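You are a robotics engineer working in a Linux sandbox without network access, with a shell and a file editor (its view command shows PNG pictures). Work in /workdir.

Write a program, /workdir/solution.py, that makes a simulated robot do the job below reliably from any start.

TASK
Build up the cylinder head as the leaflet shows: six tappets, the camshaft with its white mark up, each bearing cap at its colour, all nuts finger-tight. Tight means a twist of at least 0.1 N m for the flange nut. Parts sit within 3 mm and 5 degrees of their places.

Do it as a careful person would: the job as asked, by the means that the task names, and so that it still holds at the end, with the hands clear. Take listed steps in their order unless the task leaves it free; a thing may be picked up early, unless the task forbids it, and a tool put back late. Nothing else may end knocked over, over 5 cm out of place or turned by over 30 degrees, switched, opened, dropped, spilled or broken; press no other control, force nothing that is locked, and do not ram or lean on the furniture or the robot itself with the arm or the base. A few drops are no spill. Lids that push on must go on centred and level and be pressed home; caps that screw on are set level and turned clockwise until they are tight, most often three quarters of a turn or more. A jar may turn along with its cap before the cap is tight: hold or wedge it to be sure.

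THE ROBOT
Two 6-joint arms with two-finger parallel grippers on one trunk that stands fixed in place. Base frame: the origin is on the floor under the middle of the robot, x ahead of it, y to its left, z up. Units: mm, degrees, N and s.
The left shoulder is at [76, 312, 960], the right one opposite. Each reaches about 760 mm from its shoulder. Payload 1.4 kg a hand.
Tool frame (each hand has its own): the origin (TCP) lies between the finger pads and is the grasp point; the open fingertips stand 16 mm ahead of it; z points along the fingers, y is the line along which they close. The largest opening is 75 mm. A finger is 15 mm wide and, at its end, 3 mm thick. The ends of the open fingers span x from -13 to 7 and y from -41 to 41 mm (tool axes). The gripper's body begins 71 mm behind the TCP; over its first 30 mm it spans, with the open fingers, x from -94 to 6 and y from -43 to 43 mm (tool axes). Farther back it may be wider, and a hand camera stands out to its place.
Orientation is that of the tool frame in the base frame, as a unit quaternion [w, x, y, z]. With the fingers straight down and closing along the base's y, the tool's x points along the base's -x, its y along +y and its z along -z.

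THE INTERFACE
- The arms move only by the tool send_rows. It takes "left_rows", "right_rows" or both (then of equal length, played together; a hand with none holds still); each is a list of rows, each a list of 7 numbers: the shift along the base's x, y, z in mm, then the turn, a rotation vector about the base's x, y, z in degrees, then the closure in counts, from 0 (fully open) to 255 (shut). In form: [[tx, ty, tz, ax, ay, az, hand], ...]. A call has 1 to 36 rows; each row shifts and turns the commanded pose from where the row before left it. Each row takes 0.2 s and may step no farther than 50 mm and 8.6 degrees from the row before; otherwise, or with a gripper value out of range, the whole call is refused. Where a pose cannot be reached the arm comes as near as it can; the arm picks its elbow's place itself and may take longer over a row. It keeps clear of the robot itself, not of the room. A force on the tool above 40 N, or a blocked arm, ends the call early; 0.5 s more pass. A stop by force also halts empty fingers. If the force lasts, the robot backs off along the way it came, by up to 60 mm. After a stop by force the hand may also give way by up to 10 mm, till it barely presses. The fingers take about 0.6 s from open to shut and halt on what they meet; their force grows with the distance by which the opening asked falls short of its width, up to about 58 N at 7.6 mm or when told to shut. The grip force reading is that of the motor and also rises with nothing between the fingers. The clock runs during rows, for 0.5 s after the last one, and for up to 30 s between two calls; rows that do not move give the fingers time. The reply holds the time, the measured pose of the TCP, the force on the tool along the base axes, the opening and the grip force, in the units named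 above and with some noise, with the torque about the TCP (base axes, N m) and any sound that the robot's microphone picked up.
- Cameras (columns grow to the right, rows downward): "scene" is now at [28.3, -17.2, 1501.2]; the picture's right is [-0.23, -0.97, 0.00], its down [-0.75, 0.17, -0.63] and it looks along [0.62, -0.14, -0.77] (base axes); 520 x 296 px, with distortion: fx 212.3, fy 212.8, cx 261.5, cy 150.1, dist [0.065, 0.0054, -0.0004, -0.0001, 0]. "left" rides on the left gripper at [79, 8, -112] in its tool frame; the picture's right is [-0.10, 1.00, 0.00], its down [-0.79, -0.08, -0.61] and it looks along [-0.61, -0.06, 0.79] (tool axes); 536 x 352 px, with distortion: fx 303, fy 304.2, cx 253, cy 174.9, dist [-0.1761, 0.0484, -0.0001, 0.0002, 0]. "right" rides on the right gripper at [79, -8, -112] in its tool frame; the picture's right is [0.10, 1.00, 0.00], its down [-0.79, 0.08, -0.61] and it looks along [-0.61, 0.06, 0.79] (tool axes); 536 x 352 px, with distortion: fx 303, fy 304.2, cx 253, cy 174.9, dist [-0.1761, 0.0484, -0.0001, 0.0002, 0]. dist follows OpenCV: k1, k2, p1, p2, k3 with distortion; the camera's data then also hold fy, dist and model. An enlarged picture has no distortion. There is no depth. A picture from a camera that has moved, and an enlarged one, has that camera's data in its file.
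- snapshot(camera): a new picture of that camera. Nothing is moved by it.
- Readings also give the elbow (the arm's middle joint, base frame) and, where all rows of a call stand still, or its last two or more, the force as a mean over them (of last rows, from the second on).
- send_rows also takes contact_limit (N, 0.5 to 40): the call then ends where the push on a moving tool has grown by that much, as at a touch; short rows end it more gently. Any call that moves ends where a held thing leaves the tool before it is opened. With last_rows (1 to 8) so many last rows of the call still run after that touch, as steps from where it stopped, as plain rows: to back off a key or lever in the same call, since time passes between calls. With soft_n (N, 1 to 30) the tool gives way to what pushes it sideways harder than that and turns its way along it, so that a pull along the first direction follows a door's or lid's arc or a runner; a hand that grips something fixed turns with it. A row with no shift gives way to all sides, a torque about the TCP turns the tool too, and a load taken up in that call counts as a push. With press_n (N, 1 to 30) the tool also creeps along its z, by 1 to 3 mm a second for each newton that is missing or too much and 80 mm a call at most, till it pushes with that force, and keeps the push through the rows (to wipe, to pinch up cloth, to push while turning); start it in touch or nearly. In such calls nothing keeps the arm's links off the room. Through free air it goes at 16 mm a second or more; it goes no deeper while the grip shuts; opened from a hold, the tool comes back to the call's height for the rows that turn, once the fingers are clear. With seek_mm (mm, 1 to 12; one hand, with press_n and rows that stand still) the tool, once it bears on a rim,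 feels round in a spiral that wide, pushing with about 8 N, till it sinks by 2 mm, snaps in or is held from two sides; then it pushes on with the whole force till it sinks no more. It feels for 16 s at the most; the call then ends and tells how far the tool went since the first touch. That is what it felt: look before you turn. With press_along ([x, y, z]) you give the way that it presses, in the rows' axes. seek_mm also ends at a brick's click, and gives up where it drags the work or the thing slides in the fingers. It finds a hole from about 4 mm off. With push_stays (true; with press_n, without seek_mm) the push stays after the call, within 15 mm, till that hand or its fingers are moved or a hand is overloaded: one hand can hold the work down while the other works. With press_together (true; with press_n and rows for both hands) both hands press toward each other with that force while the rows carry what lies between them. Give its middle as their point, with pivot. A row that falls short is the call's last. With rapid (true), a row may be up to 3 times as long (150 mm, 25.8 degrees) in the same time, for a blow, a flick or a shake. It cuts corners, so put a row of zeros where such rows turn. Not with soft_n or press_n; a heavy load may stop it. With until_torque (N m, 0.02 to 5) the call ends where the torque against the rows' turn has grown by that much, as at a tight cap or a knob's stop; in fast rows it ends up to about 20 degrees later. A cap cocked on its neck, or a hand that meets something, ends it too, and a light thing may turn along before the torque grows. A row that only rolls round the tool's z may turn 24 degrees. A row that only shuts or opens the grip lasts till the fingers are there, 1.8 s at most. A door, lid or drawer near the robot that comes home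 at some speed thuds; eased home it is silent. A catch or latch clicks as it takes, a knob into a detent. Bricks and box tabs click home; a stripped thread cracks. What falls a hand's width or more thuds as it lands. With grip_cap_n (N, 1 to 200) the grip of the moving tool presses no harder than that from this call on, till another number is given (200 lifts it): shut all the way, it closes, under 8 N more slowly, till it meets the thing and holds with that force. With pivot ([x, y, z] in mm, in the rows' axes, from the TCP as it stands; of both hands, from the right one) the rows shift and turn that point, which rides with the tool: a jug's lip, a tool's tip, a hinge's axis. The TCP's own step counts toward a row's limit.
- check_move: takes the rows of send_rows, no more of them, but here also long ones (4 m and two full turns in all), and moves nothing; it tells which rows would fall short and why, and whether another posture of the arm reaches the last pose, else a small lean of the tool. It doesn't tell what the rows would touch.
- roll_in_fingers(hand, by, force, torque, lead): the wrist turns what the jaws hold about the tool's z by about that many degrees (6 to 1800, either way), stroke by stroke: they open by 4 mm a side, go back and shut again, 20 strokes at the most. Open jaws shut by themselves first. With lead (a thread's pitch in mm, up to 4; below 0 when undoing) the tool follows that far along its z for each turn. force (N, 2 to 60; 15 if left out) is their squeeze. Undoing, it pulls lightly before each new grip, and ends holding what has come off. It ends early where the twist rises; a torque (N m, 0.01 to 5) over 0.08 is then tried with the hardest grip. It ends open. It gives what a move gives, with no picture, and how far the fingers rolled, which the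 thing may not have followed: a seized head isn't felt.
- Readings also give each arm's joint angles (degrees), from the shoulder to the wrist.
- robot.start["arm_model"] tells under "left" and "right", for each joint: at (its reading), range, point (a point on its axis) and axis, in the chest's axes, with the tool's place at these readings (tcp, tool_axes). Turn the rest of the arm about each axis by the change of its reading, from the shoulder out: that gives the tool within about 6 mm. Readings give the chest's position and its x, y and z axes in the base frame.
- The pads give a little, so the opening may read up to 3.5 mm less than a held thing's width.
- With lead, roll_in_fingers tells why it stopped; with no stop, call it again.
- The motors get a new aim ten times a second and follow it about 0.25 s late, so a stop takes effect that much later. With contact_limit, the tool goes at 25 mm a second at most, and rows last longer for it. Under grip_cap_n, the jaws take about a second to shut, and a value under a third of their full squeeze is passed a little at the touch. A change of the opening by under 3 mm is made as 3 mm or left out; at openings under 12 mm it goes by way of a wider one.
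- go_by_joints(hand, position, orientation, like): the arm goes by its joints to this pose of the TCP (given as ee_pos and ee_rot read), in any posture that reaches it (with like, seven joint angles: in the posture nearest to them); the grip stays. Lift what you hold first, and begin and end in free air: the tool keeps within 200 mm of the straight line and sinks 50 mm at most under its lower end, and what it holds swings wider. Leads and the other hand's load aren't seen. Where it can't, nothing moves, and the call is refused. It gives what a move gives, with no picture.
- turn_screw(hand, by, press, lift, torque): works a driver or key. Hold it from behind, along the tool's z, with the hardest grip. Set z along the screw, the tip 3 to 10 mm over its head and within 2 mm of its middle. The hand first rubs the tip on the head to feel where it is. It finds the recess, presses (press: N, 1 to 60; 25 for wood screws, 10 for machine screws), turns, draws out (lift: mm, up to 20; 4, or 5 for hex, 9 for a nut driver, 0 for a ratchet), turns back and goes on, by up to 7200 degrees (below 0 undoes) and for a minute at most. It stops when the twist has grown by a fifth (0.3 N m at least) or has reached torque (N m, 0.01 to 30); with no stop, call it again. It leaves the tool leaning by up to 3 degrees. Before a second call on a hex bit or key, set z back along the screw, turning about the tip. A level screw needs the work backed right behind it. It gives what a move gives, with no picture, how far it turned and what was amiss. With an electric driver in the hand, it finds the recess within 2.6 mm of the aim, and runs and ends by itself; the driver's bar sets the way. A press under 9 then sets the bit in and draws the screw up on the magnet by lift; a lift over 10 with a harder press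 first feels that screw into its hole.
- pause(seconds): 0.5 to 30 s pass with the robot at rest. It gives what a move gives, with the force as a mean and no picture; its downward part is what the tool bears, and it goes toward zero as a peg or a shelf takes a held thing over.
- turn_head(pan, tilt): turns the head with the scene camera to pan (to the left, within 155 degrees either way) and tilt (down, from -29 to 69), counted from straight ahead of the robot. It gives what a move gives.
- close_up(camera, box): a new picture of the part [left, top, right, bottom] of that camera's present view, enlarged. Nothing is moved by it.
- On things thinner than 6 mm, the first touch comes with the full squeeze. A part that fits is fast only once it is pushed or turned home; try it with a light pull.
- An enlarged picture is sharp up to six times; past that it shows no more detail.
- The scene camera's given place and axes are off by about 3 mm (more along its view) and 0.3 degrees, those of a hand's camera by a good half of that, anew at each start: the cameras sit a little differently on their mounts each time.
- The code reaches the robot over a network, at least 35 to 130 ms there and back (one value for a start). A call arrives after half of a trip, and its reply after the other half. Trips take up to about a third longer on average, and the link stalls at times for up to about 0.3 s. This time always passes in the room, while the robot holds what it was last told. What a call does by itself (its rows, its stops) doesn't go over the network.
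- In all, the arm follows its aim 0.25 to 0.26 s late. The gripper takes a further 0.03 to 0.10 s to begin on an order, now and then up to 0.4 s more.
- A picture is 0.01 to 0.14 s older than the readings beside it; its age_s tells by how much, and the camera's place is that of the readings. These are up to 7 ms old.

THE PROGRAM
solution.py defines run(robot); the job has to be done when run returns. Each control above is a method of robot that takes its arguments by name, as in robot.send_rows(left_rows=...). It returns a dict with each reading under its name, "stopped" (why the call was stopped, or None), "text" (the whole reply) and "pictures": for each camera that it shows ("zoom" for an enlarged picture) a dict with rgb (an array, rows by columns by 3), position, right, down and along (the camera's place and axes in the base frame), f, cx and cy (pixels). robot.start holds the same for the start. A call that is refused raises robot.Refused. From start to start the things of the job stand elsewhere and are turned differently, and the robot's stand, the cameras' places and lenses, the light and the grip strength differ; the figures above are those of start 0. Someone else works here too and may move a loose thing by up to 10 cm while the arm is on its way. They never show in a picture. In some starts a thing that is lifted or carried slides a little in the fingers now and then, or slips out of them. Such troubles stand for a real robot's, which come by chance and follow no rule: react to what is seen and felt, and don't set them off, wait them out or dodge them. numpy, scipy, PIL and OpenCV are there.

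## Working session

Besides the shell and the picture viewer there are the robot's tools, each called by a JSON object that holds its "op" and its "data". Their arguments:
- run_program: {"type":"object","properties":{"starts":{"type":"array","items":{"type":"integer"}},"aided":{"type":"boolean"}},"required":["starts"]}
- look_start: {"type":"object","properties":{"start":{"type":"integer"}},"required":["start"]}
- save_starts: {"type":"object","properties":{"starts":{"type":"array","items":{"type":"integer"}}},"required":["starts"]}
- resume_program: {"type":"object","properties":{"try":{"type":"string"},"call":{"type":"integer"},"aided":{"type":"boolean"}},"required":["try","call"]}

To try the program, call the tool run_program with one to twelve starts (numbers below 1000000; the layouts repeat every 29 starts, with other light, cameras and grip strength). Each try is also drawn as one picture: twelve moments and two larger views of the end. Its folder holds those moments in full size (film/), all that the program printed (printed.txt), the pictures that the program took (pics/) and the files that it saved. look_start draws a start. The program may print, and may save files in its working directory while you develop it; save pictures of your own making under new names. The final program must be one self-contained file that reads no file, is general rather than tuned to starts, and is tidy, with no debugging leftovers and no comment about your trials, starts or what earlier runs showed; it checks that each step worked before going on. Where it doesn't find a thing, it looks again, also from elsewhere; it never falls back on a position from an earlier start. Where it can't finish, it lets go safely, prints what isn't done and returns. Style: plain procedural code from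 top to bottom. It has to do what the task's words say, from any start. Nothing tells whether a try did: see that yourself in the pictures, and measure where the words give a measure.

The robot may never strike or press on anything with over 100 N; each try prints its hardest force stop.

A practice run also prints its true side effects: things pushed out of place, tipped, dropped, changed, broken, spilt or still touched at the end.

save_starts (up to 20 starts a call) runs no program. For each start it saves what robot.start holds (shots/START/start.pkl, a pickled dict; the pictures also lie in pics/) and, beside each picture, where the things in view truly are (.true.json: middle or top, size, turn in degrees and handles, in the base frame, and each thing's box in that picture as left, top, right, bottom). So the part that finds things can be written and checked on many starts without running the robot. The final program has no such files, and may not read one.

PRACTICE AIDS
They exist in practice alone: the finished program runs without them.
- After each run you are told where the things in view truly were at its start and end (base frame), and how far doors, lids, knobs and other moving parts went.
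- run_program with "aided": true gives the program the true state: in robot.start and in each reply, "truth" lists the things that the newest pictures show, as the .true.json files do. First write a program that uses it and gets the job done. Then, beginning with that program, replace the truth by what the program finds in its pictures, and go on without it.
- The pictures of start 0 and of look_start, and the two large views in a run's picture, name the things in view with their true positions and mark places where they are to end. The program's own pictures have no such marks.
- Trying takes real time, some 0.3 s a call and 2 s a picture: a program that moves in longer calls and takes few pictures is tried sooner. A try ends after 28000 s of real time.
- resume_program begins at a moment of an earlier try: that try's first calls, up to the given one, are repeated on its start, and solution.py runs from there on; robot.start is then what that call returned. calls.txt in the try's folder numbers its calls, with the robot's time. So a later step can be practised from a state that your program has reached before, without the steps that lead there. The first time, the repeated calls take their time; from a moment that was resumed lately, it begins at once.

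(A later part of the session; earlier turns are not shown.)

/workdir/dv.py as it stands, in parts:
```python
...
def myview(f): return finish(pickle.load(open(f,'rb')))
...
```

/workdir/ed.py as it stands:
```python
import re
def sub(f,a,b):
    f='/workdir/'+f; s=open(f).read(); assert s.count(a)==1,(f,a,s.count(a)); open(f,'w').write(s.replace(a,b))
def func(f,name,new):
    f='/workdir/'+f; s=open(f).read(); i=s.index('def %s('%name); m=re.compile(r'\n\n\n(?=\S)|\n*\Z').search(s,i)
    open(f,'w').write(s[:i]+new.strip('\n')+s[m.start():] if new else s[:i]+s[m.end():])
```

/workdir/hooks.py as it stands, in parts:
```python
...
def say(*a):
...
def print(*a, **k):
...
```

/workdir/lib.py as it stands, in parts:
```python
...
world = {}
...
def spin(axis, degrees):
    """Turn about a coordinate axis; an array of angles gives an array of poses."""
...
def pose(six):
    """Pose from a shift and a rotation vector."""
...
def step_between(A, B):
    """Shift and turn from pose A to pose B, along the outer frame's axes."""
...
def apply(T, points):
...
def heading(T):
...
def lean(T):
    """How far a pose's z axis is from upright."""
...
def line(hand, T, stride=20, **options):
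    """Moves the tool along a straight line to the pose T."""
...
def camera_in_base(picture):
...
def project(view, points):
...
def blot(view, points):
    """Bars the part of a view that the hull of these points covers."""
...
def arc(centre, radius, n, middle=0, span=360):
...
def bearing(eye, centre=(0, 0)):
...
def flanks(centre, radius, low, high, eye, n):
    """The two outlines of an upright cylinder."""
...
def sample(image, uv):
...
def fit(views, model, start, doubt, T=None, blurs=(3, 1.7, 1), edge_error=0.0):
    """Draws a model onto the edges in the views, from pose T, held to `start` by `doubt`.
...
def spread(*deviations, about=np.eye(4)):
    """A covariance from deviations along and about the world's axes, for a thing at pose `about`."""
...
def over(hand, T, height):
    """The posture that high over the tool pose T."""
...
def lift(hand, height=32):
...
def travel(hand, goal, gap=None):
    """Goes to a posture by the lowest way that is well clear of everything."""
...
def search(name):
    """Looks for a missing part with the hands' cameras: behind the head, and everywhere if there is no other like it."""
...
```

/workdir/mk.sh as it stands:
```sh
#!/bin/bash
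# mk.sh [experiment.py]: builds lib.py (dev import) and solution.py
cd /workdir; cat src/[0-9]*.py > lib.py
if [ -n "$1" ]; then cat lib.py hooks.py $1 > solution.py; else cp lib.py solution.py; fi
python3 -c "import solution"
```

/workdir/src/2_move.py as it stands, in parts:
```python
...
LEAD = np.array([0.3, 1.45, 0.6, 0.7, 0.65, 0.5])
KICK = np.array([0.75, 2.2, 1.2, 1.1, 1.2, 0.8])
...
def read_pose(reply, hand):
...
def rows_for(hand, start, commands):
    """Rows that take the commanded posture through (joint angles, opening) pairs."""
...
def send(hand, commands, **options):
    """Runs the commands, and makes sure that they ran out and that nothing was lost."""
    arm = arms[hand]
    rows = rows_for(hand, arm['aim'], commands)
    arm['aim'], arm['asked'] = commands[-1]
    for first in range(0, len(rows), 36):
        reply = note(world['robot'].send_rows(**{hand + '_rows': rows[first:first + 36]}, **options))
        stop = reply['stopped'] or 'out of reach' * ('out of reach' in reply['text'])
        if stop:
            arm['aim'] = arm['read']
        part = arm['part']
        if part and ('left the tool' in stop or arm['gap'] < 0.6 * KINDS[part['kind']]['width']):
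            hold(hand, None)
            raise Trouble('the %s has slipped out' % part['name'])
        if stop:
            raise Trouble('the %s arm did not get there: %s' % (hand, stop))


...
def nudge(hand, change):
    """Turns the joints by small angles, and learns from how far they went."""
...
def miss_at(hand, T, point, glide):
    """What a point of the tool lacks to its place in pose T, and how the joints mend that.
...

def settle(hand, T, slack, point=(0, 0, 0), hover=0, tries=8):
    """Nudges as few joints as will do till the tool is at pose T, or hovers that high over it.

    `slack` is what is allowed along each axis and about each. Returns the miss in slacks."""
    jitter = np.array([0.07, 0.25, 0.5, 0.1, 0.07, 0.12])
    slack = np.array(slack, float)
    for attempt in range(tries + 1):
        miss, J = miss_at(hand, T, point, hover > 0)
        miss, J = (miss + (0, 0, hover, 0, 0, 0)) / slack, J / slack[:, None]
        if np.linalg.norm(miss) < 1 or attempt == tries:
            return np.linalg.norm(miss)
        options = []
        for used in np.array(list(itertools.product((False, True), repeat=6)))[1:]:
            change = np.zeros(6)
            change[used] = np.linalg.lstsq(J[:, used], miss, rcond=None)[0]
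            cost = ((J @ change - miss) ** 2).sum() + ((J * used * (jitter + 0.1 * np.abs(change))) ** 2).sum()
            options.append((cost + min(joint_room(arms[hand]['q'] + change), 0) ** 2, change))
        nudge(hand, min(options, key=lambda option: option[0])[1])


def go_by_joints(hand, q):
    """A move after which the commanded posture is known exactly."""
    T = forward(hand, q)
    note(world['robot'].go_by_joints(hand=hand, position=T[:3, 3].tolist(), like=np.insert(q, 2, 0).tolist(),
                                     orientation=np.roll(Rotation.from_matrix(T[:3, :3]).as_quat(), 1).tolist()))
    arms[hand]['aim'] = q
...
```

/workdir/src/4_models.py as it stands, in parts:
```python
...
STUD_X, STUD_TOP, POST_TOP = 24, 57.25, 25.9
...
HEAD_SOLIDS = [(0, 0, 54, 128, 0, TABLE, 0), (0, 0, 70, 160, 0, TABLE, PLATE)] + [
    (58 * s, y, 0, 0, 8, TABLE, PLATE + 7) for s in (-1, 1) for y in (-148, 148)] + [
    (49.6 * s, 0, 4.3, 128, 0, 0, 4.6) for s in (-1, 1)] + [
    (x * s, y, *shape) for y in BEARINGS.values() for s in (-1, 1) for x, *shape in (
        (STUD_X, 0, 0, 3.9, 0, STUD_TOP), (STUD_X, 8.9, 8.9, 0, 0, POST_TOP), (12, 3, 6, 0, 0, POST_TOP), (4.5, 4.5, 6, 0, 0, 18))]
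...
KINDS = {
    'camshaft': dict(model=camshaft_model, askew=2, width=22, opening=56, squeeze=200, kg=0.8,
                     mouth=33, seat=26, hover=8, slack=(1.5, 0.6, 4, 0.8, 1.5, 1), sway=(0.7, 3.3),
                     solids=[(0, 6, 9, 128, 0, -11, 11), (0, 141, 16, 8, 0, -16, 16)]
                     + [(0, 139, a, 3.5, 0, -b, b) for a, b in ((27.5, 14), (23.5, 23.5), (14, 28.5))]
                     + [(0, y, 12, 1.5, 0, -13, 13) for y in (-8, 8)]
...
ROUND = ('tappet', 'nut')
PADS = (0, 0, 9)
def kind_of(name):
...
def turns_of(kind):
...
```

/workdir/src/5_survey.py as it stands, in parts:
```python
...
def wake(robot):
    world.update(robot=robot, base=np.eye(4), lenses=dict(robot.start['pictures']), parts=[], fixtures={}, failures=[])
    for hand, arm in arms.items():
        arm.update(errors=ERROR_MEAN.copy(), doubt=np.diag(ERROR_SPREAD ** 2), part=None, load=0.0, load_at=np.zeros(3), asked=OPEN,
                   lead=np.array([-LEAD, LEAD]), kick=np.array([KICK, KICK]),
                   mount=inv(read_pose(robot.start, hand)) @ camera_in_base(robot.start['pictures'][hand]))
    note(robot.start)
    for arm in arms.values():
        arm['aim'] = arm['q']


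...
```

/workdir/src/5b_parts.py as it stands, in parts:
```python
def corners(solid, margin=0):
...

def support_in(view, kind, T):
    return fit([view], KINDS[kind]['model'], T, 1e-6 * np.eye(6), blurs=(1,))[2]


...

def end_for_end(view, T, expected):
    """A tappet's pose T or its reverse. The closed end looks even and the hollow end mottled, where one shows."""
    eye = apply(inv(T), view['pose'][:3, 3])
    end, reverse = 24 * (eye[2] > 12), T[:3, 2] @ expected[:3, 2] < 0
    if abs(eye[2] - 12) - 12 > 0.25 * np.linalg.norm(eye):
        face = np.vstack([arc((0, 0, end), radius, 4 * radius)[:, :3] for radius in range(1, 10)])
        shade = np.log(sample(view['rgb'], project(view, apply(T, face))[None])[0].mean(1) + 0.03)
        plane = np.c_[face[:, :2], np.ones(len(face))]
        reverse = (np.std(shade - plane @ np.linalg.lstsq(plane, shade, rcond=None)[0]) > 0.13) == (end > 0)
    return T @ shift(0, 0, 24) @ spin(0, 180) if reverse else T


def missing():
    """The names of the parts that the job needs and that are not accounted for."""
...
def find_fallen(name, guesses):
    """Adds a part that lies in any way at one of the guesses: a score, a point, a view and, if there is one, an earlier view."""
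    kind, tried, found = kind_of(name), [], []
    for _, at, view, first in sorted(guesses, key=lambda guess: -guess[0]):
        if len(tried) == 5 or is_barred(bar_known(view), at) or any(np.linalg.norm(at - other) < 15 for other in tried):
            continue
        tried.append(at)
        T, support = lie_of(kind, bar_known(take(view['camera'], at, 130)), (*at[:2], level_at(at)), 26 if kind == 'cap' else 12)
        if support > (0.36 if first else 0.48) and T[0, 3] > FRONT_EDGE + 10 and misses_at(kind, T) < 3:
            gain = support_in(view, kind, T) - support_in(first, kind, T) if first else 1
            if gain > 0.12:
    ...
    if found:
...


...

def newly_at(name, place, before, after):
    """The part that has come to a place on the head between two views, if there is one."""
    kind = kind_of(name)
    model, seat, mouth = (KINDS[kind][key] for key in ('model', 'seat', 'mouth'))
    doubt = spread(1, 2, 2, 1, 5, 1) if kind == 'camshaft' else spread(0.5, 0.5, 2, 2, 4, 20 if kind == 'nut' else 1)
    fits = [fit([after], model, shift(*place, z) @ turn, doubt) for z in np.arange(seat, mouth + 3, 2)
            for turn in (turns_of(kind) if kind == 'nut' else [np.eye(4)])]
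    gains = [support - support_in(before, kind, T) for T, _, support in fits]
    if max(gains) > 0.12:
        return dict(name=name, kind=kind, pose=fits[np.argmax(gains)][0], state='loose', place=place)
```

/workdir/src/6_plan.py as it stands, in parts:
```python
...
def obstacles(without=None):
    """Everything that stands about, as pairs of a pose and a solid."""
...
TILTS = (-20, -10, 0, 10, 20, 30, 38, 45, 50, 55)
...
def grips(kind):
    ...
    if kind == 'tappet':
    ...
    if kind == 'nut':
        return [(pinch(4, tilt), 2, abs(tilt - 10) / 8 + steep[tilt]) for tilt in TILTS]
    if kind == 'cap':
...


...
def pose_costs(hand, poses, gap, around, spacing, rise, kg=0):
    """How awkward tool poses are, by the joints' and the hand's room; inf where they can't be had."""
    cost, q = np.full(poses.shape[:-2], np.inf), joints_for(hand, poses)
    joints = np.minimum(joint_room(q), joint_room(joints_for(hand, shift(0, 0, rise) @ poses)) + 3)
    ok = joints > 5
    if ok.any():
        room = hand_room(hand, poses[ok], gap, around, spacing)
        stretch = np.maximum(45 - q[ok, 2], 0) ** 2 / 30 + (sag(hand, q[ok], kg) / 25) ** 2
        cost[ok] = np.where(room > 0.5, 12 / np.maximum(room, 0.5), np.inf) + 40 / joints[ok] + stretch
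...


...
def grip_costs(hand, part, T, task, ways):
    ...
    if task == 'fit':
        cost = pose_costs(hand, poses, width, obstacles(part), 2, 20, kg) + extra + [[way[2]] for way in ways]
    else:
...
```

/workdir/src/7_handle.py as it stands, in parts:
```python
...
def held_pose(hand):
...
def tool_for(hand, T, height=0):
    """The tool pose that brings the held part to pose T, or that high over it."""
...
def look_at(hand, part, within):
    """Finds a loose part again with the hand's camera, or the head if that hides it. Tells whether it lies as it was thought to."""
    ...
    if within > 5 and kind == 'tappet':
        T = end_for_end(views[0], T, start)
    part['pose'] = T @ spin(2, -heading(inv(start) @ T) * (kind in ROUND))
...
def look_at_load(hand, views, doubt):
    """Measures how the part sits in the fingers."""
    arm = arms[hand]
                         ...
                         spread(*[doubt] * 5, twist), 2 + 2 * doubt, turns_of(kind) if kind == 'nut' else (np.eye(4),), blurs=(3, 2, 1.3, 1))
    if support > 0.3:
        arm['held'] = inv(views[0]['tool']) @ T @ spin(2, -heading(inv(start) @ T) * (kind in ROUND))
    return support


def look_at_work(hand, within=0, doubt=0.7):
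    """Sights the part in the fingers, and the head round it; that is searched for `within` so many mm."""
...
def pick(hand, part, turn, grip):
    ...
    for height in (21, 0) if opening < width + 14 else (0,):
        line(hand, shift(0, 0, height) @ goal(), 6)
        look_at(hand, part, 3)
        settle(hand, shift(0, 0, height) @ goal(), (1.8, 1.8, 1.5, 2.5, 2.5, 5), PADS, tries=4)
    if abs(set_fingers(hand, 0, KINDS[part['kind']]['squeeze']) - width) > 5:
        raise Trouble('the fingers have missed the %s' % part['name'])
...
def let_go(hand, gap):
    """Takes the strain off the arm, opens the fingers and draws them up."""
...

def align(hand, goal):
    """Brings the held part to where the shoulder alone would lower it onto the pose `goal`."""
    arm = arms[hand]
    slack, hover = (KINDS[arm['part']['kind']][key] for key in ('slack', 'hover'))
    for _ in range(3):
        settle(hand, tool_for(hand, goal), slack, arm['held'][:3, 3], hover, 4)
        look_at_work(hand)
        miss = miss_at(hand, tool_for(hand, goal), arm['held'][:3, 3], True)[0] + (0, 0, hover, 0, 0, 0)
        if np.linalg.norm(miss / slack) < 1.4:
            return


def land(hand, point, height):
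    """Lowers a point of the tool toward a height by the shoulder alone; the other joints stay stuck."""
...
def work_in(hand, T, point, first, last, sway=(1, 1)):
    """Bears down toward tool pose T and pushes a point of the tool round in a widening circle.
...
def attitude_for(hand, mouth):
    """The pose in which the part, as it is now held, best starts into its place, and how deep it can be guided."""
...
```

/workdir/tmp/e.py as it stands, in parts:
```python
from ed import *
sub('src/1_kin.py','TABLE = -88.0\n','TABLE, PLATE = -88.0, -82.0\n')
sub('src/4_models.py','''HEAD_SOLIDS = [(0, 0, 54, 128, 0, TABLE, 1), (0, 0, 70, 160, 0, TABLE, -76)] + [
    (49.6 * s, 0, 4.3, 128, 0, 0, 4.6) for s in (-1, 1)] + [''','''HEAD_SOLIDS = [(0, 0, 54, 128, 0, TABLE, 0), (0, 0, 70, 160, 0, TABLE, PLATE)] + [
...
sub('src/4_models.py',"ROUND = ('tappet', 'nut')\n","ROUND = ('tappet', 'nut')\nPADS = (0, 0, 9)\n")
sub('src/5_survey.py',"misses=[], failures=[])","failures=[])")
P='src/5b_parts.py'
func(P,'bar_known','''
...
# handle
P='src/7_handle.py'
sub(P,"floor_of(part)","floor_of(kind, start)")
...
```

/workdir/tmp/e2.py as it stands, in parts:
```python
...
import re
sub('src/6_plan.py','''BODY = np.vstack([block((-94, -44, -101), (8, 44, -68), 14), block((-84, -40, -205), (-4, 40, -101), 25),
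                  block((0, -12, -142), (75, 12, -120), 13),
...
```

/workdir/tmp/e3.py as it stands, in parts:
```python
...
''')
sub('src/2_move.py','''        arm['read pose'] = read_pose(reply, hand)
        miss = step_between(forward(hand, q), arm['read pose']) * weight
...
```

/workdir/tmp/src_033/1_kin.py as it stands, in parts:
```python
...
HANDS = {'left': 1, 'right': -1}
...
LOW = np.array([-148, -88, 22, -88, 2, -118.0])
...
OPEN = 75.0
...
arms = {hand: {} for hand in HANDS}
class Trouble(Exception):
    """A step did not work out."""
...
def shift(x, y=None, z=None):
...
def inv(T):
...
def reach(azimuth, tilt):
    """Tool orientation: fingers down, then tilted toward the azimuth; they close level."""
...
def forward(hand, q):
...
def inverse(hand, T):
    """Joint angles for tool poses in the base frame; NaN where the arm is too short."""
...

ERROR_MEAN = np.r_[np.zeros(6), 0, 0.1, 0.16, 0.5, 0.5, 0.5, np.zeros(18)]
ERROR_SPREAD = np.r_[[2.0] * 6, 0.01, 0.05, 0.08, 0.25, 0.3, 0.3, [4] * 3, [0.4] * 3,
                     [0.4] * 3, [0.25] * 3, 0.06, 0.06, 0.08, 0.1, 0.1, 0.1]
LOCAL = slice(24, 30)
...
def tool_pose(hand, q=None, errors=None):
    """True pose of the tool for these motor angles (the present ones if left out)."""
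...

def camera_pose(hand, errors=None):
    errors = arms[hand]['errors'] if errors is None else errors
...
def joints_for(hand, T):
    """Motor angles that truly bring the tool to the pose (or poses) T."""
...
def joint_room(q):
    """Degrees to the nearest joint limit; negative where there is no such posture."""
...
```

```bash
cd /workdir; cp -r src tmp/src_035; cat tmp/feas.py; cat dv.py; cat > tmp/e1.py <<'EOF'
from ed import *
sub('src/1_kin.py','''ERROR_MEAN = np.r_[np.zeros(6), 0, 0.1, 0.16, 0.5, 0.5, 0.5, np.zeros(18)]
ERROR_SPREAD = np.r_[[2.0] * 6, 0.01, 0.05, 0.08, 0.25, 0.3, 0.3, [4] * 3, [0.4] * 3,
''','''ERROR_MEAN = np.r_[0, -0.5, -0.7, 0, 0, 0, 0, 0.075, 0.14, 0.3, 0.5, 0.5, 0, 0, 0, 0, -0.4, 0, np.zeros(12)]
ERROR_SPREAD = np.r_[0.8, 1, 1, 3, 2, 3, 0.01, 0.03, 0.04, 0.15, 0.3, 0.3, [25] * 3, [0.4] * 3,
''')
sub('src/1_kin.py','''def camera_pose(hand, errors=None):''','''def first_errors(hand):
    """An arm's errors before any sight, and their covariance: with the tool hanging over the table they nearly cancel."""
    q, doubt = inverse(hand, shift(420, 300 * HANDS[hand], 880) @ reach(0, 0)), np.diag(ERROR_SPREAD ** 2)
    off, *probes = [(tool_pose(hand, q, ERROR_MEAN + d) - forward(hand, q))[:3, 3] for d in 0.01 * np.eye(31, 30, -1)]
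    J = (probes - off).T / 0.01
    gain = doubt @ J.T @ inv(J @ doubt @ J.T + 4 ** 2 * np.eye(3))
    return ERROR_MEAN - gain @ off, doubt - gain @ J @ doubt


def camera_pose(hand, errors=None):''')
sub('src/5_survey.py','''        arm.update(errors=ERROR_MEAN.copy(), doubt=np.diag(ERROR_SPREAD ** 2), part=None, load=0.0, load_at=np.zeros(3), asked=OPEN,
                   lead=np.array([-LEAD, LEAD]), kick=np.array([KICK, KICK]),
                   mount=inv(read_pose(robot.start, hand)) @ camera_in_base(robot.start['pictures'][hand]))
''','''        arm.update(part=None, load=0.0, load_at=np.zeros(3), asked=OPEN, lead=np.array([-LEAD, LEAD]), kick=np.array([KICK, KICK]),
                   mount=inv(read_pose(robot.start, hand)) @ camera_in_base(robot.start['pictures'][hand]))
        arm['errors'], arm['doubt'] = first_errors(hand)
''')
sub('src/2_move.py','''    arm = arms[hand]
    rows = rows_for(hand, arm['aim'], commands)
''','''    arm = arms[hand]
    if not np.isfinite([q for q, _ in commands]).all():
        raise Trouble('the %s arm cannot reach that far' % hand)
    rows = rows_for(hand, arm['aim'], commands)
''')
func('src/2_move.py','settle','''
def settle(hand, T, slack, point=(0, 0, 0), hover=0, tries=8):
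    """Nudges as few joints as will do till the tool is at pose T, or hovers that high over it.

    `slack` is what is allowed along each axis and about each. Returns the miss in slacks.
    The elbow is kept from drifting toward full stretch."""
    jitter = np.array([0.07, 0.25, 0.5, 0.1, 0.07, 0.12])
    slack, least = np.array(slack, float), np.inf
    elbow = np.nan_to_num(joints_for(hand, shift(0, 0, hover) @ T)[2], nan=LOW[2])
    for attempt in range(tries + 1):
        miss, J = miss_at(hand, T, point, hover > 0)
        miss, J = (miss + (0, 0, hover, 0, 0, 0)) / slack, J / slack[:, None]
        size = np.linalg.norm(miss)
        least = min(least, size)
        if size < 1 or size > least + 3 or attempt == tries:
            return size
        miss, J = np.r_[miss, (elbow - arms[hand]['q'][2]) / 3], np.vstack([J, np.eye(6)[2] / 3])
        options = []
        for used in np.array(list(itertools.product((False, True), repeat=6)))[1:]:
            change = np.zeros(6)
            change[used] = np.linalg.lstsq(J[:, used], miss, rcond=None)[0]
            cost = ((J @ change - miss) ** 2).sum() + ((J * used * (jitter + 0.1 * np.abs(change))) ** 2).sum()
            options.append((cost + min(joint_room(arms[hand]['q'] + change), 0) ** 2, change))
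        nudge(hand, min(options, key=lambda option: option[0])[1])
''')
sub('src/6_plan.py','''    cost, q = np.full(poses.shape[:-2], np.inf), joints_for(hand, poses)
    joints = np.minimum(joint_room(q), joint_room(joints_for(hand, shift(0, 0, rise) @ poses)) + 3)
''','''    cost, q, raised = np.full(poses.shape[:-2], np.inf), joints_for(hand, poses), joints_for(hand, shift(0, 0, rise) @ poses)
    joints = np.minimum(joint_room(q), joint_room(raised) + 3)
''')
sub('src/6_plan.py','''np.maximum(45 - q[ok, 2], 0) ** 2 / 30 + (sag''','''(45 / (np.minimum(q, raised)[ok, 2] - 14)) ** 4 + (sag''')
sub('src/6_plan.py','''abs(tilt - 10) / 8 + steep[tilt]) for tilt in TILTS]''','''abs(tilt - 10) / 8 + steep[tilt] / 2) for tilt in TILTS]''')
sub('src/6_plan.py','''obstacles(part), 2, 20, kg)''','''obstacles(part), 2, ways[0][1] + 12, kg)''')
EOF
./py tmp/e1.py; ./mk.sh exp_0.py
```

```text
from dv import *
import time,sys,os
HEADS=[(625,-50),(525,-100),(475,0),(525,0),(525,50),(575,0),(575,0),(525,-100),(475,-50),(475,-50),(475,0),(475,-150),(525,0),(475,-50),(475,-50),(575,-50),(475,-50),(525,-100),(475,0),(525,-50),(425,-100),(525,100),(525,0),(525,-100),(475,-50),(475,-50),(525,-100),(525,50),(475,-150)]
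HID={8:(105,61),13:(126,67),20:(110,34),21:(102,76)}
def startview(s):
    p=pickle.load(open(f'/workdir/shots/{s}/start.pkl','rb'))['pictures']['scene']
    K=np.array([[p['f'],0,p['cx']],[0,p['fy'],p['cy']],[0,0,1]]); K2=np.array([[2*p['f'],0,2*p['cx']],[0,2*p['f'],2*p['cy']],[0,0,1]])
    m=cv2.initUndistortRectifyMap(K,np.array(p['dist']),None,K2,(1040,592),cv2.CV_32FC1)
    return finish(dict(camera='scene',f=2*p['f'],centre=K2[:2,2],rgb=cv2.remap(np.asarray(p['rgb']),*m,cv2.INTER_CUBIC),pose=world['base']@camera_in_base(p)))
LF=pickle.load(open('tmp/lf.pkl','rb')) if os.path.exists('tmp/lf.pkl') else {}
def setup(s):
    world.update(base=shift(-HEADS[s][0],-HEADS[s][1],-829),parts=[],misses=[],failures=[])
    world['fixtures']={'robot':(world['base'],ROBOT_SOLIDS)}
    if s not in LF:
        lib.take=lambda *a:startview(s); find_leaflet(); LF[s]=world['fixtures'].get('leaflet'); pickle.dump(LF,open('tmp/lf.pkl','wb'))
    world['fixtures']['leaflet']=LF[s] or (shift(170,0,TABLE),LEAFLET_SOLIDS)
    for h,a in arms.items(): a.update(errors=ERROR_MEAN*0,load=0,part=None,mount=shift(79,0,-112))
    for t in truths(s):
        k=[k for k in ('camshaft','tappet','nut','cap') if k in t['name']]
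        if k:
            k=k[0]; p=apply(world['base'],t['centre']); world['parts'].append(dict(kind=k,name=k,state='loose',pose=shift(p[0],p[1],TABLE+35*(k=='camshaft'))@spin(2,t['yaw']+{'cap':90,'camshaft':90}.get(k,0))@shift(0,-14*(k=='camshaft'),0)))
            if k=='camshaft': world['fixtures']['cradle']=(shift(*world['parts'][-1]['pose'][:2,3],TABLE)@spin(2,t['yaw']+90),CRADLE_SOLIDS)
    if sum(p['kind']=='tappet' for p in world['parts'])<6: world['parts'].append(dict(kind='tappet',name='tappet',state='loose',pose=shift(*HID.get(s,(110,55)),TABLE)))
def tilt_of(T): return round(np.degrees(np.arctan2(-T[2,0],-T[2,2])))
if __name__=='__main__':
    for s in range(29):
        setup(s); print(s,HEADS[s],LF[s] and six(LF[s][0])[[0,1,5]].round(),[sum(k in t['name'] for t in truths(s)) for k in KINDS],end=' | ')
        if s%4==3: print()
import sys; sys.path.insert(0,'/workdir')
import lib; from lib import *
import json,pickle,glob
from mont import mont
np.set_printoptions(precision=2,suppress=True,linewidth=200)
def finish(v):
    v['rgb']=np.asarray(v['rgb'],'f4')/255; v['smooth']=cv2.GaussianBlur(np.sqrt(v['rgb']),(0,0),.7); H,W=v['rgb'].shape[:2]
    v['barred']=np.unpackbits(v['barred'])[:H*W].reshape(H,W) if 'barred' in v else np.zeros((H,W),'u1'); return v
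def oldview(f):
    j=json.load(open(f+'.json')); return finish(dict(camera='scene',f=j['f'],centre=np.array([j['cx'],j['cy']]),rgb=cv2.imread(f+'.png')[:,:,::-1],pose=camera_in_base(j)))
def myview(f): return finish(pickle.load(open(f,'rb')))
def draw(v,items=(),sc=1.5,text=None,crop=None):
    im=cv2.resize((v['rgb'][:,:,::-1]*255).astype('u1'),None,fx=sc,fy=sc,interpolation=cv2.INTER_CUBIC); pts=[]
    for k,(model,T) in enumerate(items):
        uv=outline_in(v,model,T)[1] if callable(model) else project(v,apply(T,model)); pts.append(uv)
        for u in uv: cv2.circle(im,tuple(np.clip((u+.5)*sc*16-8,-1e6,1e6).astype(int)),14,[(0,255,0),(255,0,255),(0,0,255),(255,255,0)][k%4],-1,cv2.LINE_AA,4)
    if crop: im=cv2.getRectSubPix(im,crop,tuple(((pts[0].max(0)+pts[0].min(0))/2*sc).astype(float)))
    if v['camera']!='scene': im=im[::-1,::-1].copy()
    if text is not None: cv2.putText(im,str(text),(4,16),0,.5,(0,255,255),1)
    return im
def truths(s):
    T={}
    for c in ['scene','left','right']:
        for t in json.load(open(f'/workdir/shots/{s%29}/pics/000_{c}.true.json'))['things']: T[(t['name'],tuple(t['centre']))]=t
    return list(T.values())
def bundle(items,make,g,doubt,stages=((2.5,1.5),(1.5,1),(1,),(1,),(1,)),reg=.05,fixed=()):
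    """items: list of [views,start,T]; make(g,item)->model. Refines the params g."""
    keys=[k for k in g if k not in fixed]
    for blurs in stages:
        N=np.eye(len(keys))*reg; rhs=np.zeros(len(keys)); sups=[]
        for it in items:
            model=make(g,it); it[2],cov,sup=fit(it[0],model,it[1],doubt,it[2],blurs); T=it[2]; sups.append(sup); A=[];B=[];b=[];blur=blurs[-1]
            for v in it[0]:
                M=inv(v['pose'])@T; eye=inv(M)[:3,3]; E=model(eye); pts,uv,n=outline_in(v,model,T)
                if len(pts)<4: continue
                idx=np.abs(E[None,:,:3]-pts[:,None]).sum(2).argmin(1); dP=[]
                for k in keys:
                    E2=make({**g,k:g[k]+1e-4},it)(eye); dP.append((E2[idx,:3]-pts)/1e-4 if len(E2)==len(E) else 0*pts)
                off,w=edges_near(v,uv,n,int(2*blur+1.5)); vo=w*np.exp(-.5*(off/blur)**2); r=off[np.arange(len(off)),vo.argmax(1)]; sw=np.sqrt(vo.max(1))[:,None]/blur
                seen=apply(M,pts); sl=np.c_[n,-(n*seen[:,:2]).sum(1)/seen[:,2]]*v['f']/seen[:,2:]@M[:3,:3]
                A.append(np.c_[sl,np.radians(np.cross(pts,sl))]*sw); B.append(np.einsum('kij,ij->ik',np.clip(dP,-50,50),sl)*sw); b.append(r*sw[:,0])
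            if not A: continue
            L=np.linalg.cholesky(inv(doubt)).T
            A=np.vstack(A+[L]);B=np.vstack(B+[np.zeros((6,len(keys)))]);b=np.concatenate(b+[-L@six(inv(it[1])@T)]); Q=np.linalg.qr(A)[0]; B=B-Q@(Q.T@B); N+=B.T@B; rhs+=B.T@b
        for k,x in zip(keys,np.linalg.solve(N,rhs)): g[k]+=x
    print({k:round(float(x),2) for k,x in g.items()},'support',np.round(sups,2))
    return g
world.update(parts=[],fixtures={},misses=[],failures=[])
def view7(n):
    v=pickle.load(open('/workdir/runs/007_start16/my/%03d.pkl'%n,'rb'))
    return finish(dict(camera=v['cam'],f=v['f'],centre=np.array([v['cx'],v['cy']]),rgb=v['rgb'],pose=camera_in_base(v),n=n))
```

```bash
cd /workdir; cat tmp/na2.py; cat tmp/ef2.py; cat > tmp/al.py <<'EOF'
import glob,re,collections
import numpy as np
D=collections.defaultdict(list); L=collections.defaultdict(collections.Counter)
for f in sorted(glob.glob('runs/03[135]_start*/say.txt')):
    kind=None; last=None; n=0
    for l in open(f):
        w=l.split()
        if len(w)<2: continue
        if w[1]=='STEP': kind=w[3] if w[3]=='cap' else w[2]
        if w[1]=='settle': last=float(w[2])
        if w[1]=='attitude_for': n=0
        if w[1]=='land': D[kind].append(last); n+=1
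        if w[1]=='let_go' and n: L[kind][n]+=1; n=0
for k in D: print(k,len(D[k]),np.percentile(D[k],[50,90,97,100]).round(1),dict(L[k]))
EOF
./py tmp/al.py
```

```text
from dv import *
import re,os
R=[];N=[]
def model_at(place):
    def m(eye):
        near=bearing(eye)
        return np.vstack([arc((0, 0, 23.3), 12.95, 12, near, 140),arc((0, 0, 24), 12.2, 48, near),flanks((0, 0), 12.95, 14, 22, eye, 4)])
    return m
def masked(v):
    v=dict(v,barred=0*v['barred'])
    for s in HEAD_SOLIDS:
        if s[0]==-STUD_X: blot(v,corners(s,.7))
    return v
def best(v,place):
    return max([fit([v],model_at(place),shift(*place,z),spread(.5,.5,2,2,4,1)) for z in (-11.6,-9.6,-7.6)],key=lambda r:r[2])
for run in sorted(glob.glob('runs/03[135]_*')):
    name=''
    for l in open(run+'/say.txt'):
        w=l.split()
        if w[1]=='STEP': name=w[2]; n0=int(w[0][1:-1]); place=(0,int(w[4][:-1])) if name=='tappet' else 0
        if w[1]=='newly_at' and 'None' not in l and name=='tappet':
            n=int(w[0][1:-1]); T=pose(np.array(re.findall(r'\[([^\]]*)\]',l)[1].split(),float))
            if T[2,3]>-8: continue
            try: a=masked(myview(run+'/my/%04d.pkl'%n)); b=masked(myview(run+'/my/%04d.pkl'%(n0+1)))
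            except Exception as e: continue
            T,_,s=best(a,place); R.append((round(float(s),2),run.split('start')[1],n,round(float(T[2,3]),1),round(float(lean(T))))); N.append(best(b,place)[2])
print(*sorted(R)[:10]); print(np.median([r[0] for r in R]),np.percentile([r[3] for r in R],(0,5,50,95,100)),np.sort(N)[-8:])
from dv import *
import re,os
S=[]
for run in sorted(glob.glob('runs/03[1235]_*')):
    name=''; fresh=False
    for l in open(run+'/say.txt'):
        if ' route ' in l: name=l.split()[3] if len(l.split())>3 else ''; fresh=True
        m=re.match(r'\[(\d+)\] look_at (\w+) ([\d.]+) \[([^\]]*)\] lean (\d+)',l)
        if m and name=='tappet' and fresh:
            fresh=False
            f=run+'/my/%04d.pkl'%int(m[1])
            if 20<int(m[5])<160 or not os.path.exists(f): continue
            v=myview(f); T=shift(np.array(m[4].split(),float)-(0,0,12))
            T=fit([v],tappet_model,T,spread(1,1,1,2,2,.01),blurs=(2,1.3,1))[0]
            S.append(((run.split('start')[1],m[1]),v,T))
def feats(v,T):
    sh=lambda r,n=24: np.log(sample(v['rgb'],project(v,apply(T,arc((0,0,24),r,n)[:,:3]))[None])[0].mean(1)+.03)
    a=np.abs(sh(1.5)-sh(5))
    d=np.array([sh(r) for r in np.arange(1,10.1,1)]); d=d-sh(0.5).mean()
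    b=np.abs((d[:,:12]+d[:,12:])/2)[4:]
    return np.median(a),np.mean(np.minimum(a,.3)),np.mean(b),np.median(b),np.abs(np.mean(d[4:])),np.abs(np.mean(d[4:6]))
hol=[('66','149'),('121','678'),('121','383'),('121','765'),('121','391'),('66','141'),('121','774'),('121','480'),('121','669'),('121','488')]
F=[(k,feats(v,T)) for k,v,T in S if apply(inv(T),v['pose'][:3,3])[2]-24>.25*np.linalg.norm(apply(inv(T),v['pose'][:3,3]))]
for j in range(6):
    print(j,'hollow',np.sort([f[j] for k,f in F if k in hol]),'closed',np.sort([f[j] for k,f in F if k not in hol])[-6:])
tappet 156 [0.8 1.4 2.3 7.1] {1: 104, 3: 14, 2: 4}
camshaft 21 [1.1 1.7 1.9 1.9] {1: 15, 3: 2}
cap 42 [0.8 1.  1.3 1.4] {1: 42}
nut 75 [0.8 1.1 4.8 8.1] {1: 74}
```

```bash
cd /workdir; cat > tmp/al2.py <<'EOF'
import glob,re,collections
import numpy as np
for f in sorted(glob.glob('runs/03[35]_start*/say.txt')):
    kind=None; n=0; buf=[]; tilt=None
    for l in open(f):
        w=l.split()
        if len(w)<2: continue
        if w[1]=='STEP': kind=w[3] if w[3]=='cap' else w[2]
        if w[1]=='route' and 'tilt' in w: tilt=w[w.index('tilt')+1]
        if w[1]=='attitude_for': n=0; buf=[w[0],'tilt',tilt,*w[2:6]]
        if w[1]=='land': n+=1; buf.append('|'); got=1
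        if w[1]=='look_at_work' and n and got:
            p=np.array(re.findall(r'\[([^\]]*)\]',l)[1].split(),float); buf.append('%.1f'%p[2]); got=0
        if w[1]=='work_in': buf.append('w'); got=1
        if w[1]=='let_go' and n>1: print(f.split('/')[1],kind,*buf); n=0
        if w[1]=='newly_at' and 0: print(l)
EOF
./py tmp/al2.py
```

```text
033_start95 tappet [96] tilt 10 az -90 sink 7 | 2.2 w 0.2 w 0.1 | -3.0 w -12.2
035_start122 tappet [133] tilt 38 az -80 sink 1 | -1.1 w -1.7 w -2.5 | -2.1
035_start129 camshaft [280] tilt 20 az 0 sink 7 | 34.6 w 32.4 w 32.6 | 36.1 w 33.5 w 33.4 | 38.1 w 35.7 w 34.0
035_start129 camshaft [469] tilt 22 az 0 sink 7 | 38.5 w 36.6 w 30.9 | 37.0 w 36.6 w 35.6 | 37.7 w 36.3 w 26.4
035_start131 tappet [255] tilt 45 az -50 sink 4 | 1.2 w -0.2 w -0.8 | -2.1 w -9.5
```

```bash
cd /workdir; ./py tmp/na2.py; ./py tmp/na.py
```

```text
(0.39, '129', 259, -13.2, 2) (0.48, '137', 258, -11.7, 1) (0.49, '62', 67, -11.9, 2) (0.5, '107', 209, -10.7, 2) (0.5, '137', 139, -11.8, 1) (0.5, '137', 321, -12.9, 1) (0.51, '129', 164, -10.1, 3) (0.51, '137', 97, -12.4, 2) (0.51, '137', 186, -12.8, 2) (0.51
0.55 [-13.4  -12.97 -11.95 -10.53  -9.9 ] [0.57 0.57 0.59 0.59 0.6  0.61 0.62 0.63]
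tappet 138 median [0.47 0.29]
   (0.34, 0.14, '129', 259, -10.4, 4) (0.35, 0.15, '137', 97, -11.9, 2) (0.36, 0.17, '62', 67, -11.7, 2) (0.39, 0.18, '108', 68, -11.8, 2) (0.39, 0.22, '131', 367, -12.2, 2) (0.39, 0.25, '137', 258, -12.1, 1) (0.4, 0.18, '107', 209, -10.5, 2)
   (0.34, 0.14, '129', 259, -10.4, 4) (0.35, 0.15, '137', 97, -11.9, 2) (0.41, 0.16, '107', 314, -11.9, 2) (0.36, 0.17, '62', 67, -11.7, 2) (0.4, 0.18, '107', 209, -10.5, 2)
camshaft 18 median [0.64 0.51]
   (0.47, 0.37, '129', 445, 31.7, 7) (0.47, 0.37, '129', 455, 31.7, 7) (0.59, 0.47, '137', 371, 25.7, 1) (0.6, 0.48, '62', 303, 26.2, 0) (0.6, 0.49, '100', 322, 26.0, 0) (0.61, 0.5, '129', 426, 33.0, 13) (0.61, 0.5, '60', 348, 26.3, 0)
   (0.47, 0.37, '129', 445, 31.7, 7) (0.47, 0.37, '129', 455, 31.7, 7) (0.59, 0.47, '137', 371, 25.7, 1) (0.6, 0.48, '62', 303, 26.2, 0) (0.6, 0.49, '100', 322, 26.0, 0)
cap 42 median [0.58 0.3 ]
   (0.53, 0.25, '62', 395, 26.6, 1) (0.53, 0.27, '70', 701, 26.4, 1) (0.54, 0.25, '137', 518, 27.4, 2) (0.54, 0.28, '70', 625, 26.3, 1) (0.54, 0.3, '137', 458, 26.7, 1) (0.55, 0.27, '116', 622, 26.5, 2) (0.55, 0.27, '95', 606, 26.2, 1)
   (0.53, 0.25, '62', 395, 26.6, 1) (0.54, 0.25, '137', 518, 27.4, 2) (0.59, 0.26, '107', 443, 28.0, 1) (0.61, 0.26, '116', 582, 26.9, 1) (0.62, 0.26, '132', 400, 26.2, 2)
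nut 144 median [0.6  0.32]
   (0.52, 0.23, '137', 662, 45.1, 1) (0.53, 0.24, '137', 769, 44.3, 1) (0.54, 0.22, '131', 1071, 44.7, 1) (0.54, 0.22, '60', 1186, 44.7, 1) (0.54, 0.29, '131', 740, 51.2, 1) (0.54, 0.38, '137', 594, 51.0, 2) (0.55, 0.18, '121', 1342, 43.9, 3)
   (0.55, 0.18, '121', 1342, 43.9, 3) (0.58, 0.19, '70', 913, 44.3, 2) (0.56, 0.21, '60', 679, 44.6, 1) (0.58, 0.21, '115', 1169, 44.3, 0) (0.6, 0.21, '95', 1333, 44.4, 1)
tappet 1081 [0.14 0.21 0.27 0.38 0.47 0.58]
camshaft 142 [0.35 0.36 0.36 0.37 0.42 0.49]
cap 273 [0.44 0.48 0.5  0.52 0.53 0.58]
nut 438 [0.21 0.24 0.51 0.54 0.56 0.64]
```

```bash
cd /workdir; cat > tmp/e2.py <<'EOF'
from ed import *
func('src/4_models.py','tappet_model','''
def tappet_top_model(eye):
    """As much of a tappet as stands out of its bore."""
    near = bearing(eye)
    return np.vstack([arc((0, 0, 23.3), 12.95, 12, near, 140), arc((0, 0, 24), 12.2, 48, near), flanks((0, 0), 12.95, 14, 22, eye, 4)])


def tappet_model(eye):
    near = bearing(eye)
    edges = [arc((0, 0, 23.3), 12.95, 12, near, 140), arc((0, 0, 0.8), 12.95, 14, near, 150), flanks((0, 0), 12.95, 2, 12, eye, 6)]
    edges += [arc((0, 0, 24), 12.2, 48, near)] * int(eye[2] > 24) + [arc((0, 0, 0), 12.2, 48, near)] * int(eye[2] < 0)
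    return np.vstack(edges + [flanks((0, 0), 12.95, 12, 22, eye, 6)] * int(eye[2] < 16))
''')
func('src/5b_parts.py','support_in','''
def support_in(view, model, T):
    return fit([view], model, T, 1e-6 * np.eye(6), blurs=(1,))[2]
''')
sub('src/5b_parts.py','''    kind, tried, found = kind_of(name), [], []
''','''    kind, tried, found = kind_of(name), [], []
    model = KINDS[kind]['model']
''')
sub('src/5b_parts.py','support_in(view, kind, T) - support_in(first, kind, T)','support_in(view, model, T) - support_in(first, model, T)')
func('src/5b_parts.py','newly_at','''
def newly_at(name, place, before, after):
    """The part that has come to a place on the head between two views, if there is one."""
    kind = kind_of(name)
    model, seat, mouth = (KINDS[kind][key] for key in ('model', 'seat', 'mouth'))
    if kind == 'tappet':
        model, before, after = tappet_top_model, past_posts(before), past_posts(after)
    doubt = spread(1, 2, 2, 1, 5, 1) if kind == 'camshaft' else spread(0.5, 0.5, 2, 2, 4, 20 if kind == 'nut' else 1)
    fits = [fit([after], model, shift(*place, z) @ turn, doubt) for z in np.arange(seat, mouth + 3, 2)
            for turn in (turns_of(kind) if kind == 'nut' else [np.eye(4)])]
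    gains = [(support - support_in(before, model, T)) * (support > 0.42 and T[2, 3] > seat - 4) for T, _, support in fits]
    if max(gains) > 0.12:
        return dict(name=name, kind=kind, pose=fits[np.argmax(gains)][0], state='loose', place=place)
''')
sub('src/5b_parts.py','''def newly_at(''','''def past_posts(view):
    """A view from the robot's side with the near posts and studs barred."""
    view = dict(view, barred=0 * view['barred'])
    for solid in HEAD_SOLIDS:
        if solid[0] == -STUD_X:
            blot(view, corners(solid, 0.7))
    return view


def newly_at(''')
func('src/5b_parts.py','end_for_end','''
def end_for_end(view, T, expected):
    """A tappet's pose T or its reverse. Where an end shows, the closed one looks even and the hollow one has a pin in a ring of shade."""
    eye = apply(inv(T), view['pose'][:3, 3])
    end, reverse = 24 * (eye[2] > 12), T[:3, 2] @ expected[:3, 2] < 0
    if abs(eye[2] - 12) - 12 > 0.25 * np.linalg.norm(eye):
        rings = np.array([project(view, apply(T, arc((0, 0, end), radius, 24)[:, :3])) for radius in (1.5, 5, 7, 9)])
        shade = np.log(sample(view['rgb'], rings).mean(2) + 0.03)
        hollow = np.median(np.abs(shade[0] - shade[1])) > 0.35
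        if hollow or shade.std() < 0.2:
            reverse = hollow == (end > 0)
    return T @ shift(0, 0, 24) @ spin(0, 180) if reverse else T
''')

# handling
sub('src/7_handle.py','''    """Measures how the part sits in the fingers."""''','''    """Measures how the part sits in the fingers, if it shows."""''')
sub('src/7_handle.py','''    if support > 0.3:
        arm['held'] = inv(views[0]['tool']) @ T @ spin(2, -heading(inv(start) @ T) * (kind in ROUND))
    return support
''','''    arm['load_seen'] = support > 0.3
    if arm['load_seen']:
        arm['held'] = inv(views[0]['tool']) @ T @ spin(2, -heading(inv(start) @ T) * (kind in ROUND))
    return support
''')
sub('src/7_handle.py','''        line(hand, shift(0, 0, height) @ goal(), 6)
        look_at(hand, part, 3)
        settle(hand, shift(0, 0, height) @ goal(), (1.8, 1.8, 1.5, 2.5, 2.5, 5), PADS, tries=4)
''','''        for _ in range(3):
            line(hand, shift(0, 0, height) @ goal(), 6)
            look_at(hand, part, 3)
            if settle(hand, shift(0, 0, height) @ goal(), (1.8, 1.8, 1.5, 2.5, 2.5, 5), PADS, tries=4) < 1.9:
                break
        else:
            raise Trouble('the fingers do not get round the %s' % part['name'])
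''')
func('src/7_handle.py','align','''
def align(hand, goal):
    """Brings the held part to where the shoulder alone would lower it onto the pose `goal`. Tells whether it is about there."""
    arm = arms[hand]
    slack, hover = (KINDS[arm['part']['kind']][key] for key in ('slack', 'hover'))
    for _ in range(4):
        settle(hand, tool_for(hand, goal), slack, arm['held'][:3, 3], hover, 4)
        look_at_work(hand)
        miss = np.linalg.norm((miss_at(hand, tool_for(hand, goal), arm['held'][:3, 3], True)[0] + (0, 0, hover, 0, 0, 0)) / slack)
        if not 1.4 < miss < 9:
            break
    return miss < 3
''')
func('src/7_handle.py','insert','''
def carry_over(hand, mouth):
    """Carries the held part over its place till it and the head are both plainly seen. Returns its attitude."""
    arm = arms[hand]
    for doubt in (2, 2, 4, 6):
        goal, sink = attitude_for(hand, mouth)
        before = arm['held']
        travel(hand, over(hand, tool_for(hand, goal), 35))
        if look_at_work(hand, 18, doubt) > 0.4 and arm['load_seen'] and np.abs(step_between(before, arm['held'])).max() < 4:
            return goal, sink
    world['failures'].append((hand, tool_for(hand, goal)))
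    raise Trouble('the %s is not plainly seen over its place' % arm['part']['name'])


def insert(hand, mouth):
    """Guides the held part into its place from the pose `mouth` on, and lets it go."""
    arm = arms[hand]
    name, kind = arm['part']['name'], KINDS[arm['part']['kind']]

    def has_entered(depth):
        off = held_pose(hand) - mouth
        return lean(held_pose(hand)) < 10 and -off[2, 3] > (depth if np.linalg.norm(off[:2, 3]) < 1.3 else max(depth, 3.5))

    for tries_left in (3, 2, 1, 0):
        goal, sink = carry_over(hand, mouth)
        depth = max(3, min(sink, 6))
        world['failures'].append((hand, tool_for(hand, goal)))
        line(hand, tool_for(hand, goal, kind['hover'] + 6), 5)
        if look_at_work(hand, 8) > 0.4 and align(hand, goal):
            land(hand, arm['held'][:3, 3], mouth[2, 3] - depth - 1)
            look_at_work(hand)
            for forces in (((0.8, 0.5), (1.5, 2.5)), ((1.4, 1.5), (2.2, 4))):
                if not has_entered(depth - 1.5):
                    work_in(hand, tool_for(hand, goal, -depth), arm['held'][:3, 3], *forces, kind['sway'])
                    look_at_work(hand)
            if has_entered(min(sink - 1, 2) if tries_left else -3):
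                break
        lift(hand)
    else:
        raise Trouble('the %s does not go in' % name)
    world['failures'].pop()
    if mouth[2, 3] - held_pose(hand)[2, 3] < sink - 5:
        line(hand, tool_for(hand, goal, -sink), 4, free=False)
    let_go(hand, kind['width'] + (12 if name == 'camshaft' else 6))
''')
EOF
./py tmp/e2.py; ./mk.sh exp_0.py; cat > tmp/na3.py <<'EOF'
from dv import *
import re,os
from collections import Counter
C=Counter(); Z=[]
for run in sorted(glob.glob('runs/03[1235]_*')):
    name=''
    for l in open(run+'/say.txt'):
        w=l.split()
        if len(w)<2: continue
        if w[1]=='STEP':
            name=w[2]+' cap'*(w[3]=='cap'); n0=int(w[0][1:-1]); place=tuple(map(int,re.search(r'\((.*)\)',l)[1].split(',')))
        if w[1]=='newly_at' and name=='tappet':
            n=int(w[0][1:-1]); T=None if 'None' in l else pose(np.array(re.findall(r'\[([^\]]*)\]',l)[1].split(),float))
            try: a=myview(run+'/my/%04d.pkl'%n); b=myview(run+'/my/%04d.pkl'%(n0+1))
            except Exception as e: continue
            r=newly_at(name,place,b,a); C[T is None,r is None]+=1
            if r is not None: Z.append(r['pose'][2,3])
            if (T is None)!=(r is None) or (r and abs(r['pose'][2,3]-T[2,3])>1.3): print(run,n,T is not None and T[:3,3],r and r['pose'][:3,3])
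print(C,np.sort(Z)[:5],np.sort(Z)[-14:])
EOF
./py tmp/na3.py
```

```text
runs/032_start71 171 [ -0.23  59.19 -10.9 ] [ -0.2   59.79 -12.28]
runs/033_start107 137 [ -0.15  59.56 -10.22] [-0.31 60.22 -8.57]
runs/033_start109 66 [ -0.24  99.99 -10.84] [ -0.12 100.18 -12.35]
runs/035_start116 150 [-0.06 59.12 -3.18] [-0.16 59.94 -5.75]
runs/035_start122 177 [ -0.23  19.86 -10.32] [-0.47 20.2  -8.73]
runs/035_start129 215 [ -0.15 -60.17 -12.5 ] [ -0.18 -59.58 -10.58]
runs/035_start129 259 [ -0.03 -99.09 -10.43] None
runs/035_start132 183 [ -0.01 -20.08 -11.32] [ -0.45 -20.11  -9.69]
Counter({(False, False): 149, (True, True): 53, (False, True): 1}) [-13.05 -13.04 -12.99 -12.9  -12.89] [-5.79 -5.78 -5.76 -5.76 -5.75 -5.74 -5.71 -5.7  -5.69 -5.67 -5.39 -5.28 -5.27 -5.25]
```

```bash
cd /workdir; cat > tmp/e3.py <<'EOF'
from ed import *
sub('src/5b_parts.py','''    gains = [(support - support_in(before, model, T)) * (support > 0.42 and T[2, 3] > seat - 4) for T, _, support in fits]
    if max(gains) > 0.12:
        return dict(name=name, kind=kind, pose=fits[np.argmax(gains)][0], state='loose', place=place)
''','''    for T, _, support in sorted(fits, key=lambda result: -result[2]):
        if T[2, 3] > seat - 4 and support > max(0.42, support_in(before, model, T) + 0.12):
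            return dict(name=name, kind=kind, pose=T, state='loose', place=place)
''')
sub('tmp/na3.py',"if w[1]=='newly_at' and name=='tappet':","if w[1]=='newly_at':")
sub('tmp/na3.py',"if r is not None: Z.append(r['pose'][2,3])","if r is not None and name=='tappet': Z.append((round(float(r['pose'][2,3]),1),run.split('start')[1],n))")
sub('tmp/na3.py',"np.sort(Z)[:5],np.sort(Z)[-14:]","sorted(Z)[:3]); print([z for z in Z if z[0]>-9.7]")
EOF
./py tmp/e3.py; ./mk.sh exp_0.py; C=1500 ./py tmp/na3.py
```

```text
runs/031_start60 611 [-23.68   0.09  51.04] [-24.26   0.13  52.43]
runs/031_start60 714 [23.8  79.84 52.39] [24.25 80.03 50.95]
runs/031_start60 852 [-23.69  79.92  51.24] [-24.44  79.82  52.99]
runs/031_start62 202 [ -0.36 -59.51 -10.05] [ -0.01 -59.81 -11.68]
runs/032_start66 1042 [-23.6   -0.01  51.24] [-24.3    0.04  52.61]
runs/032_start71 171 [ -0.23  59.19 -10.9 ] [ -0.09  59.81 -12.93]
runs/032_start76 96 [-0.09 99.79 -9.27] [ -0.05 100.28 -11.2 ]
runs/032_start76 636 [-23.81   0.01  51.5 ] [-24.45  -0.07  52.99]
runs/032_start76 637 [-23.81   0.02  51.54] [-24.45  -0.1   52.94]
runs/033_start107 127 [-0.39 59.74 -8.42] [ -0.05  60.2  -10.19]
runs/033_start109 66 [ -0.24  99.99 -10.84] [ -0.12 100.18 -12.35]
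runs/033_start95 169 [-0.15 20.35 -9.81] [ -0.01  20.16 -11.67]
runs/033_start95 737 [-23.52   0.05  51.  ] [-24.44   0.16  53.04]
runs/035_start116 150 [-0.06 59.12 -3.18] [ 0.01 59.87 -7.27]
runs/035_start122 305 [  -0.47 -100.09  -11.67] [  -0.14 -100.18  -13.01]
runs/035_start129 68 [ -0.21  99.59 -10.21] [ -0.1  100.29 -11.76]
runs/035_start129 259 [ -0.03 -99.09 -10.43] None
runs/035_start129 806 [-23.52   0.13  50.97] [-24.45   0.25  52.99]
runs/035_start132 1002 [ 24.3  -80.07  51.33] [ 23.62 -79.8   52.69]
runs/035_start137 804 [23.69 79.8  52.43] [24.1  80.02 50.99]
Counter({(False, False): 380, (True, True): 167, (False, True): 1}) [(-13.4, '129', 132), (-13.2, '131', 238), (-13.1, '122', 124)]
[(-7.0, '109', 203), (-7.4, '109', 212), (-6.6, '109', 221), (-6.6, '109', 230), (-7.0, '109', 239), (-7.0, '109', 248), (-7.0, '109', 257), (-7.0, '109', 266), (-6.7, '109', 275), (-6.6, '109', 284), (-6.6, '109', 293), (-7.0, '109', 302), (-7.0, '109', 311), (-6.6, '109', 320), (-6.9, '109', 329), (-6.8, '58', 67), (-6.7, '58', 76), (-6.7, '58', 85), (-6.7, '58', 94), (-6.7, '58', 103), (-6.7, '58', 112), (-6.1, '58', 121), (-6.4, '58', 130), (-6.7, '58', 139), (-6.6, '58', 148), (-6.7, '58', 157), (-6.7, '58', 166), (-6.8, '58', 175), (-6.7, '58', 184), (-6.5, '58', 193), (-7.3, '116', 150), (-8.2, '122', 108)]
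```

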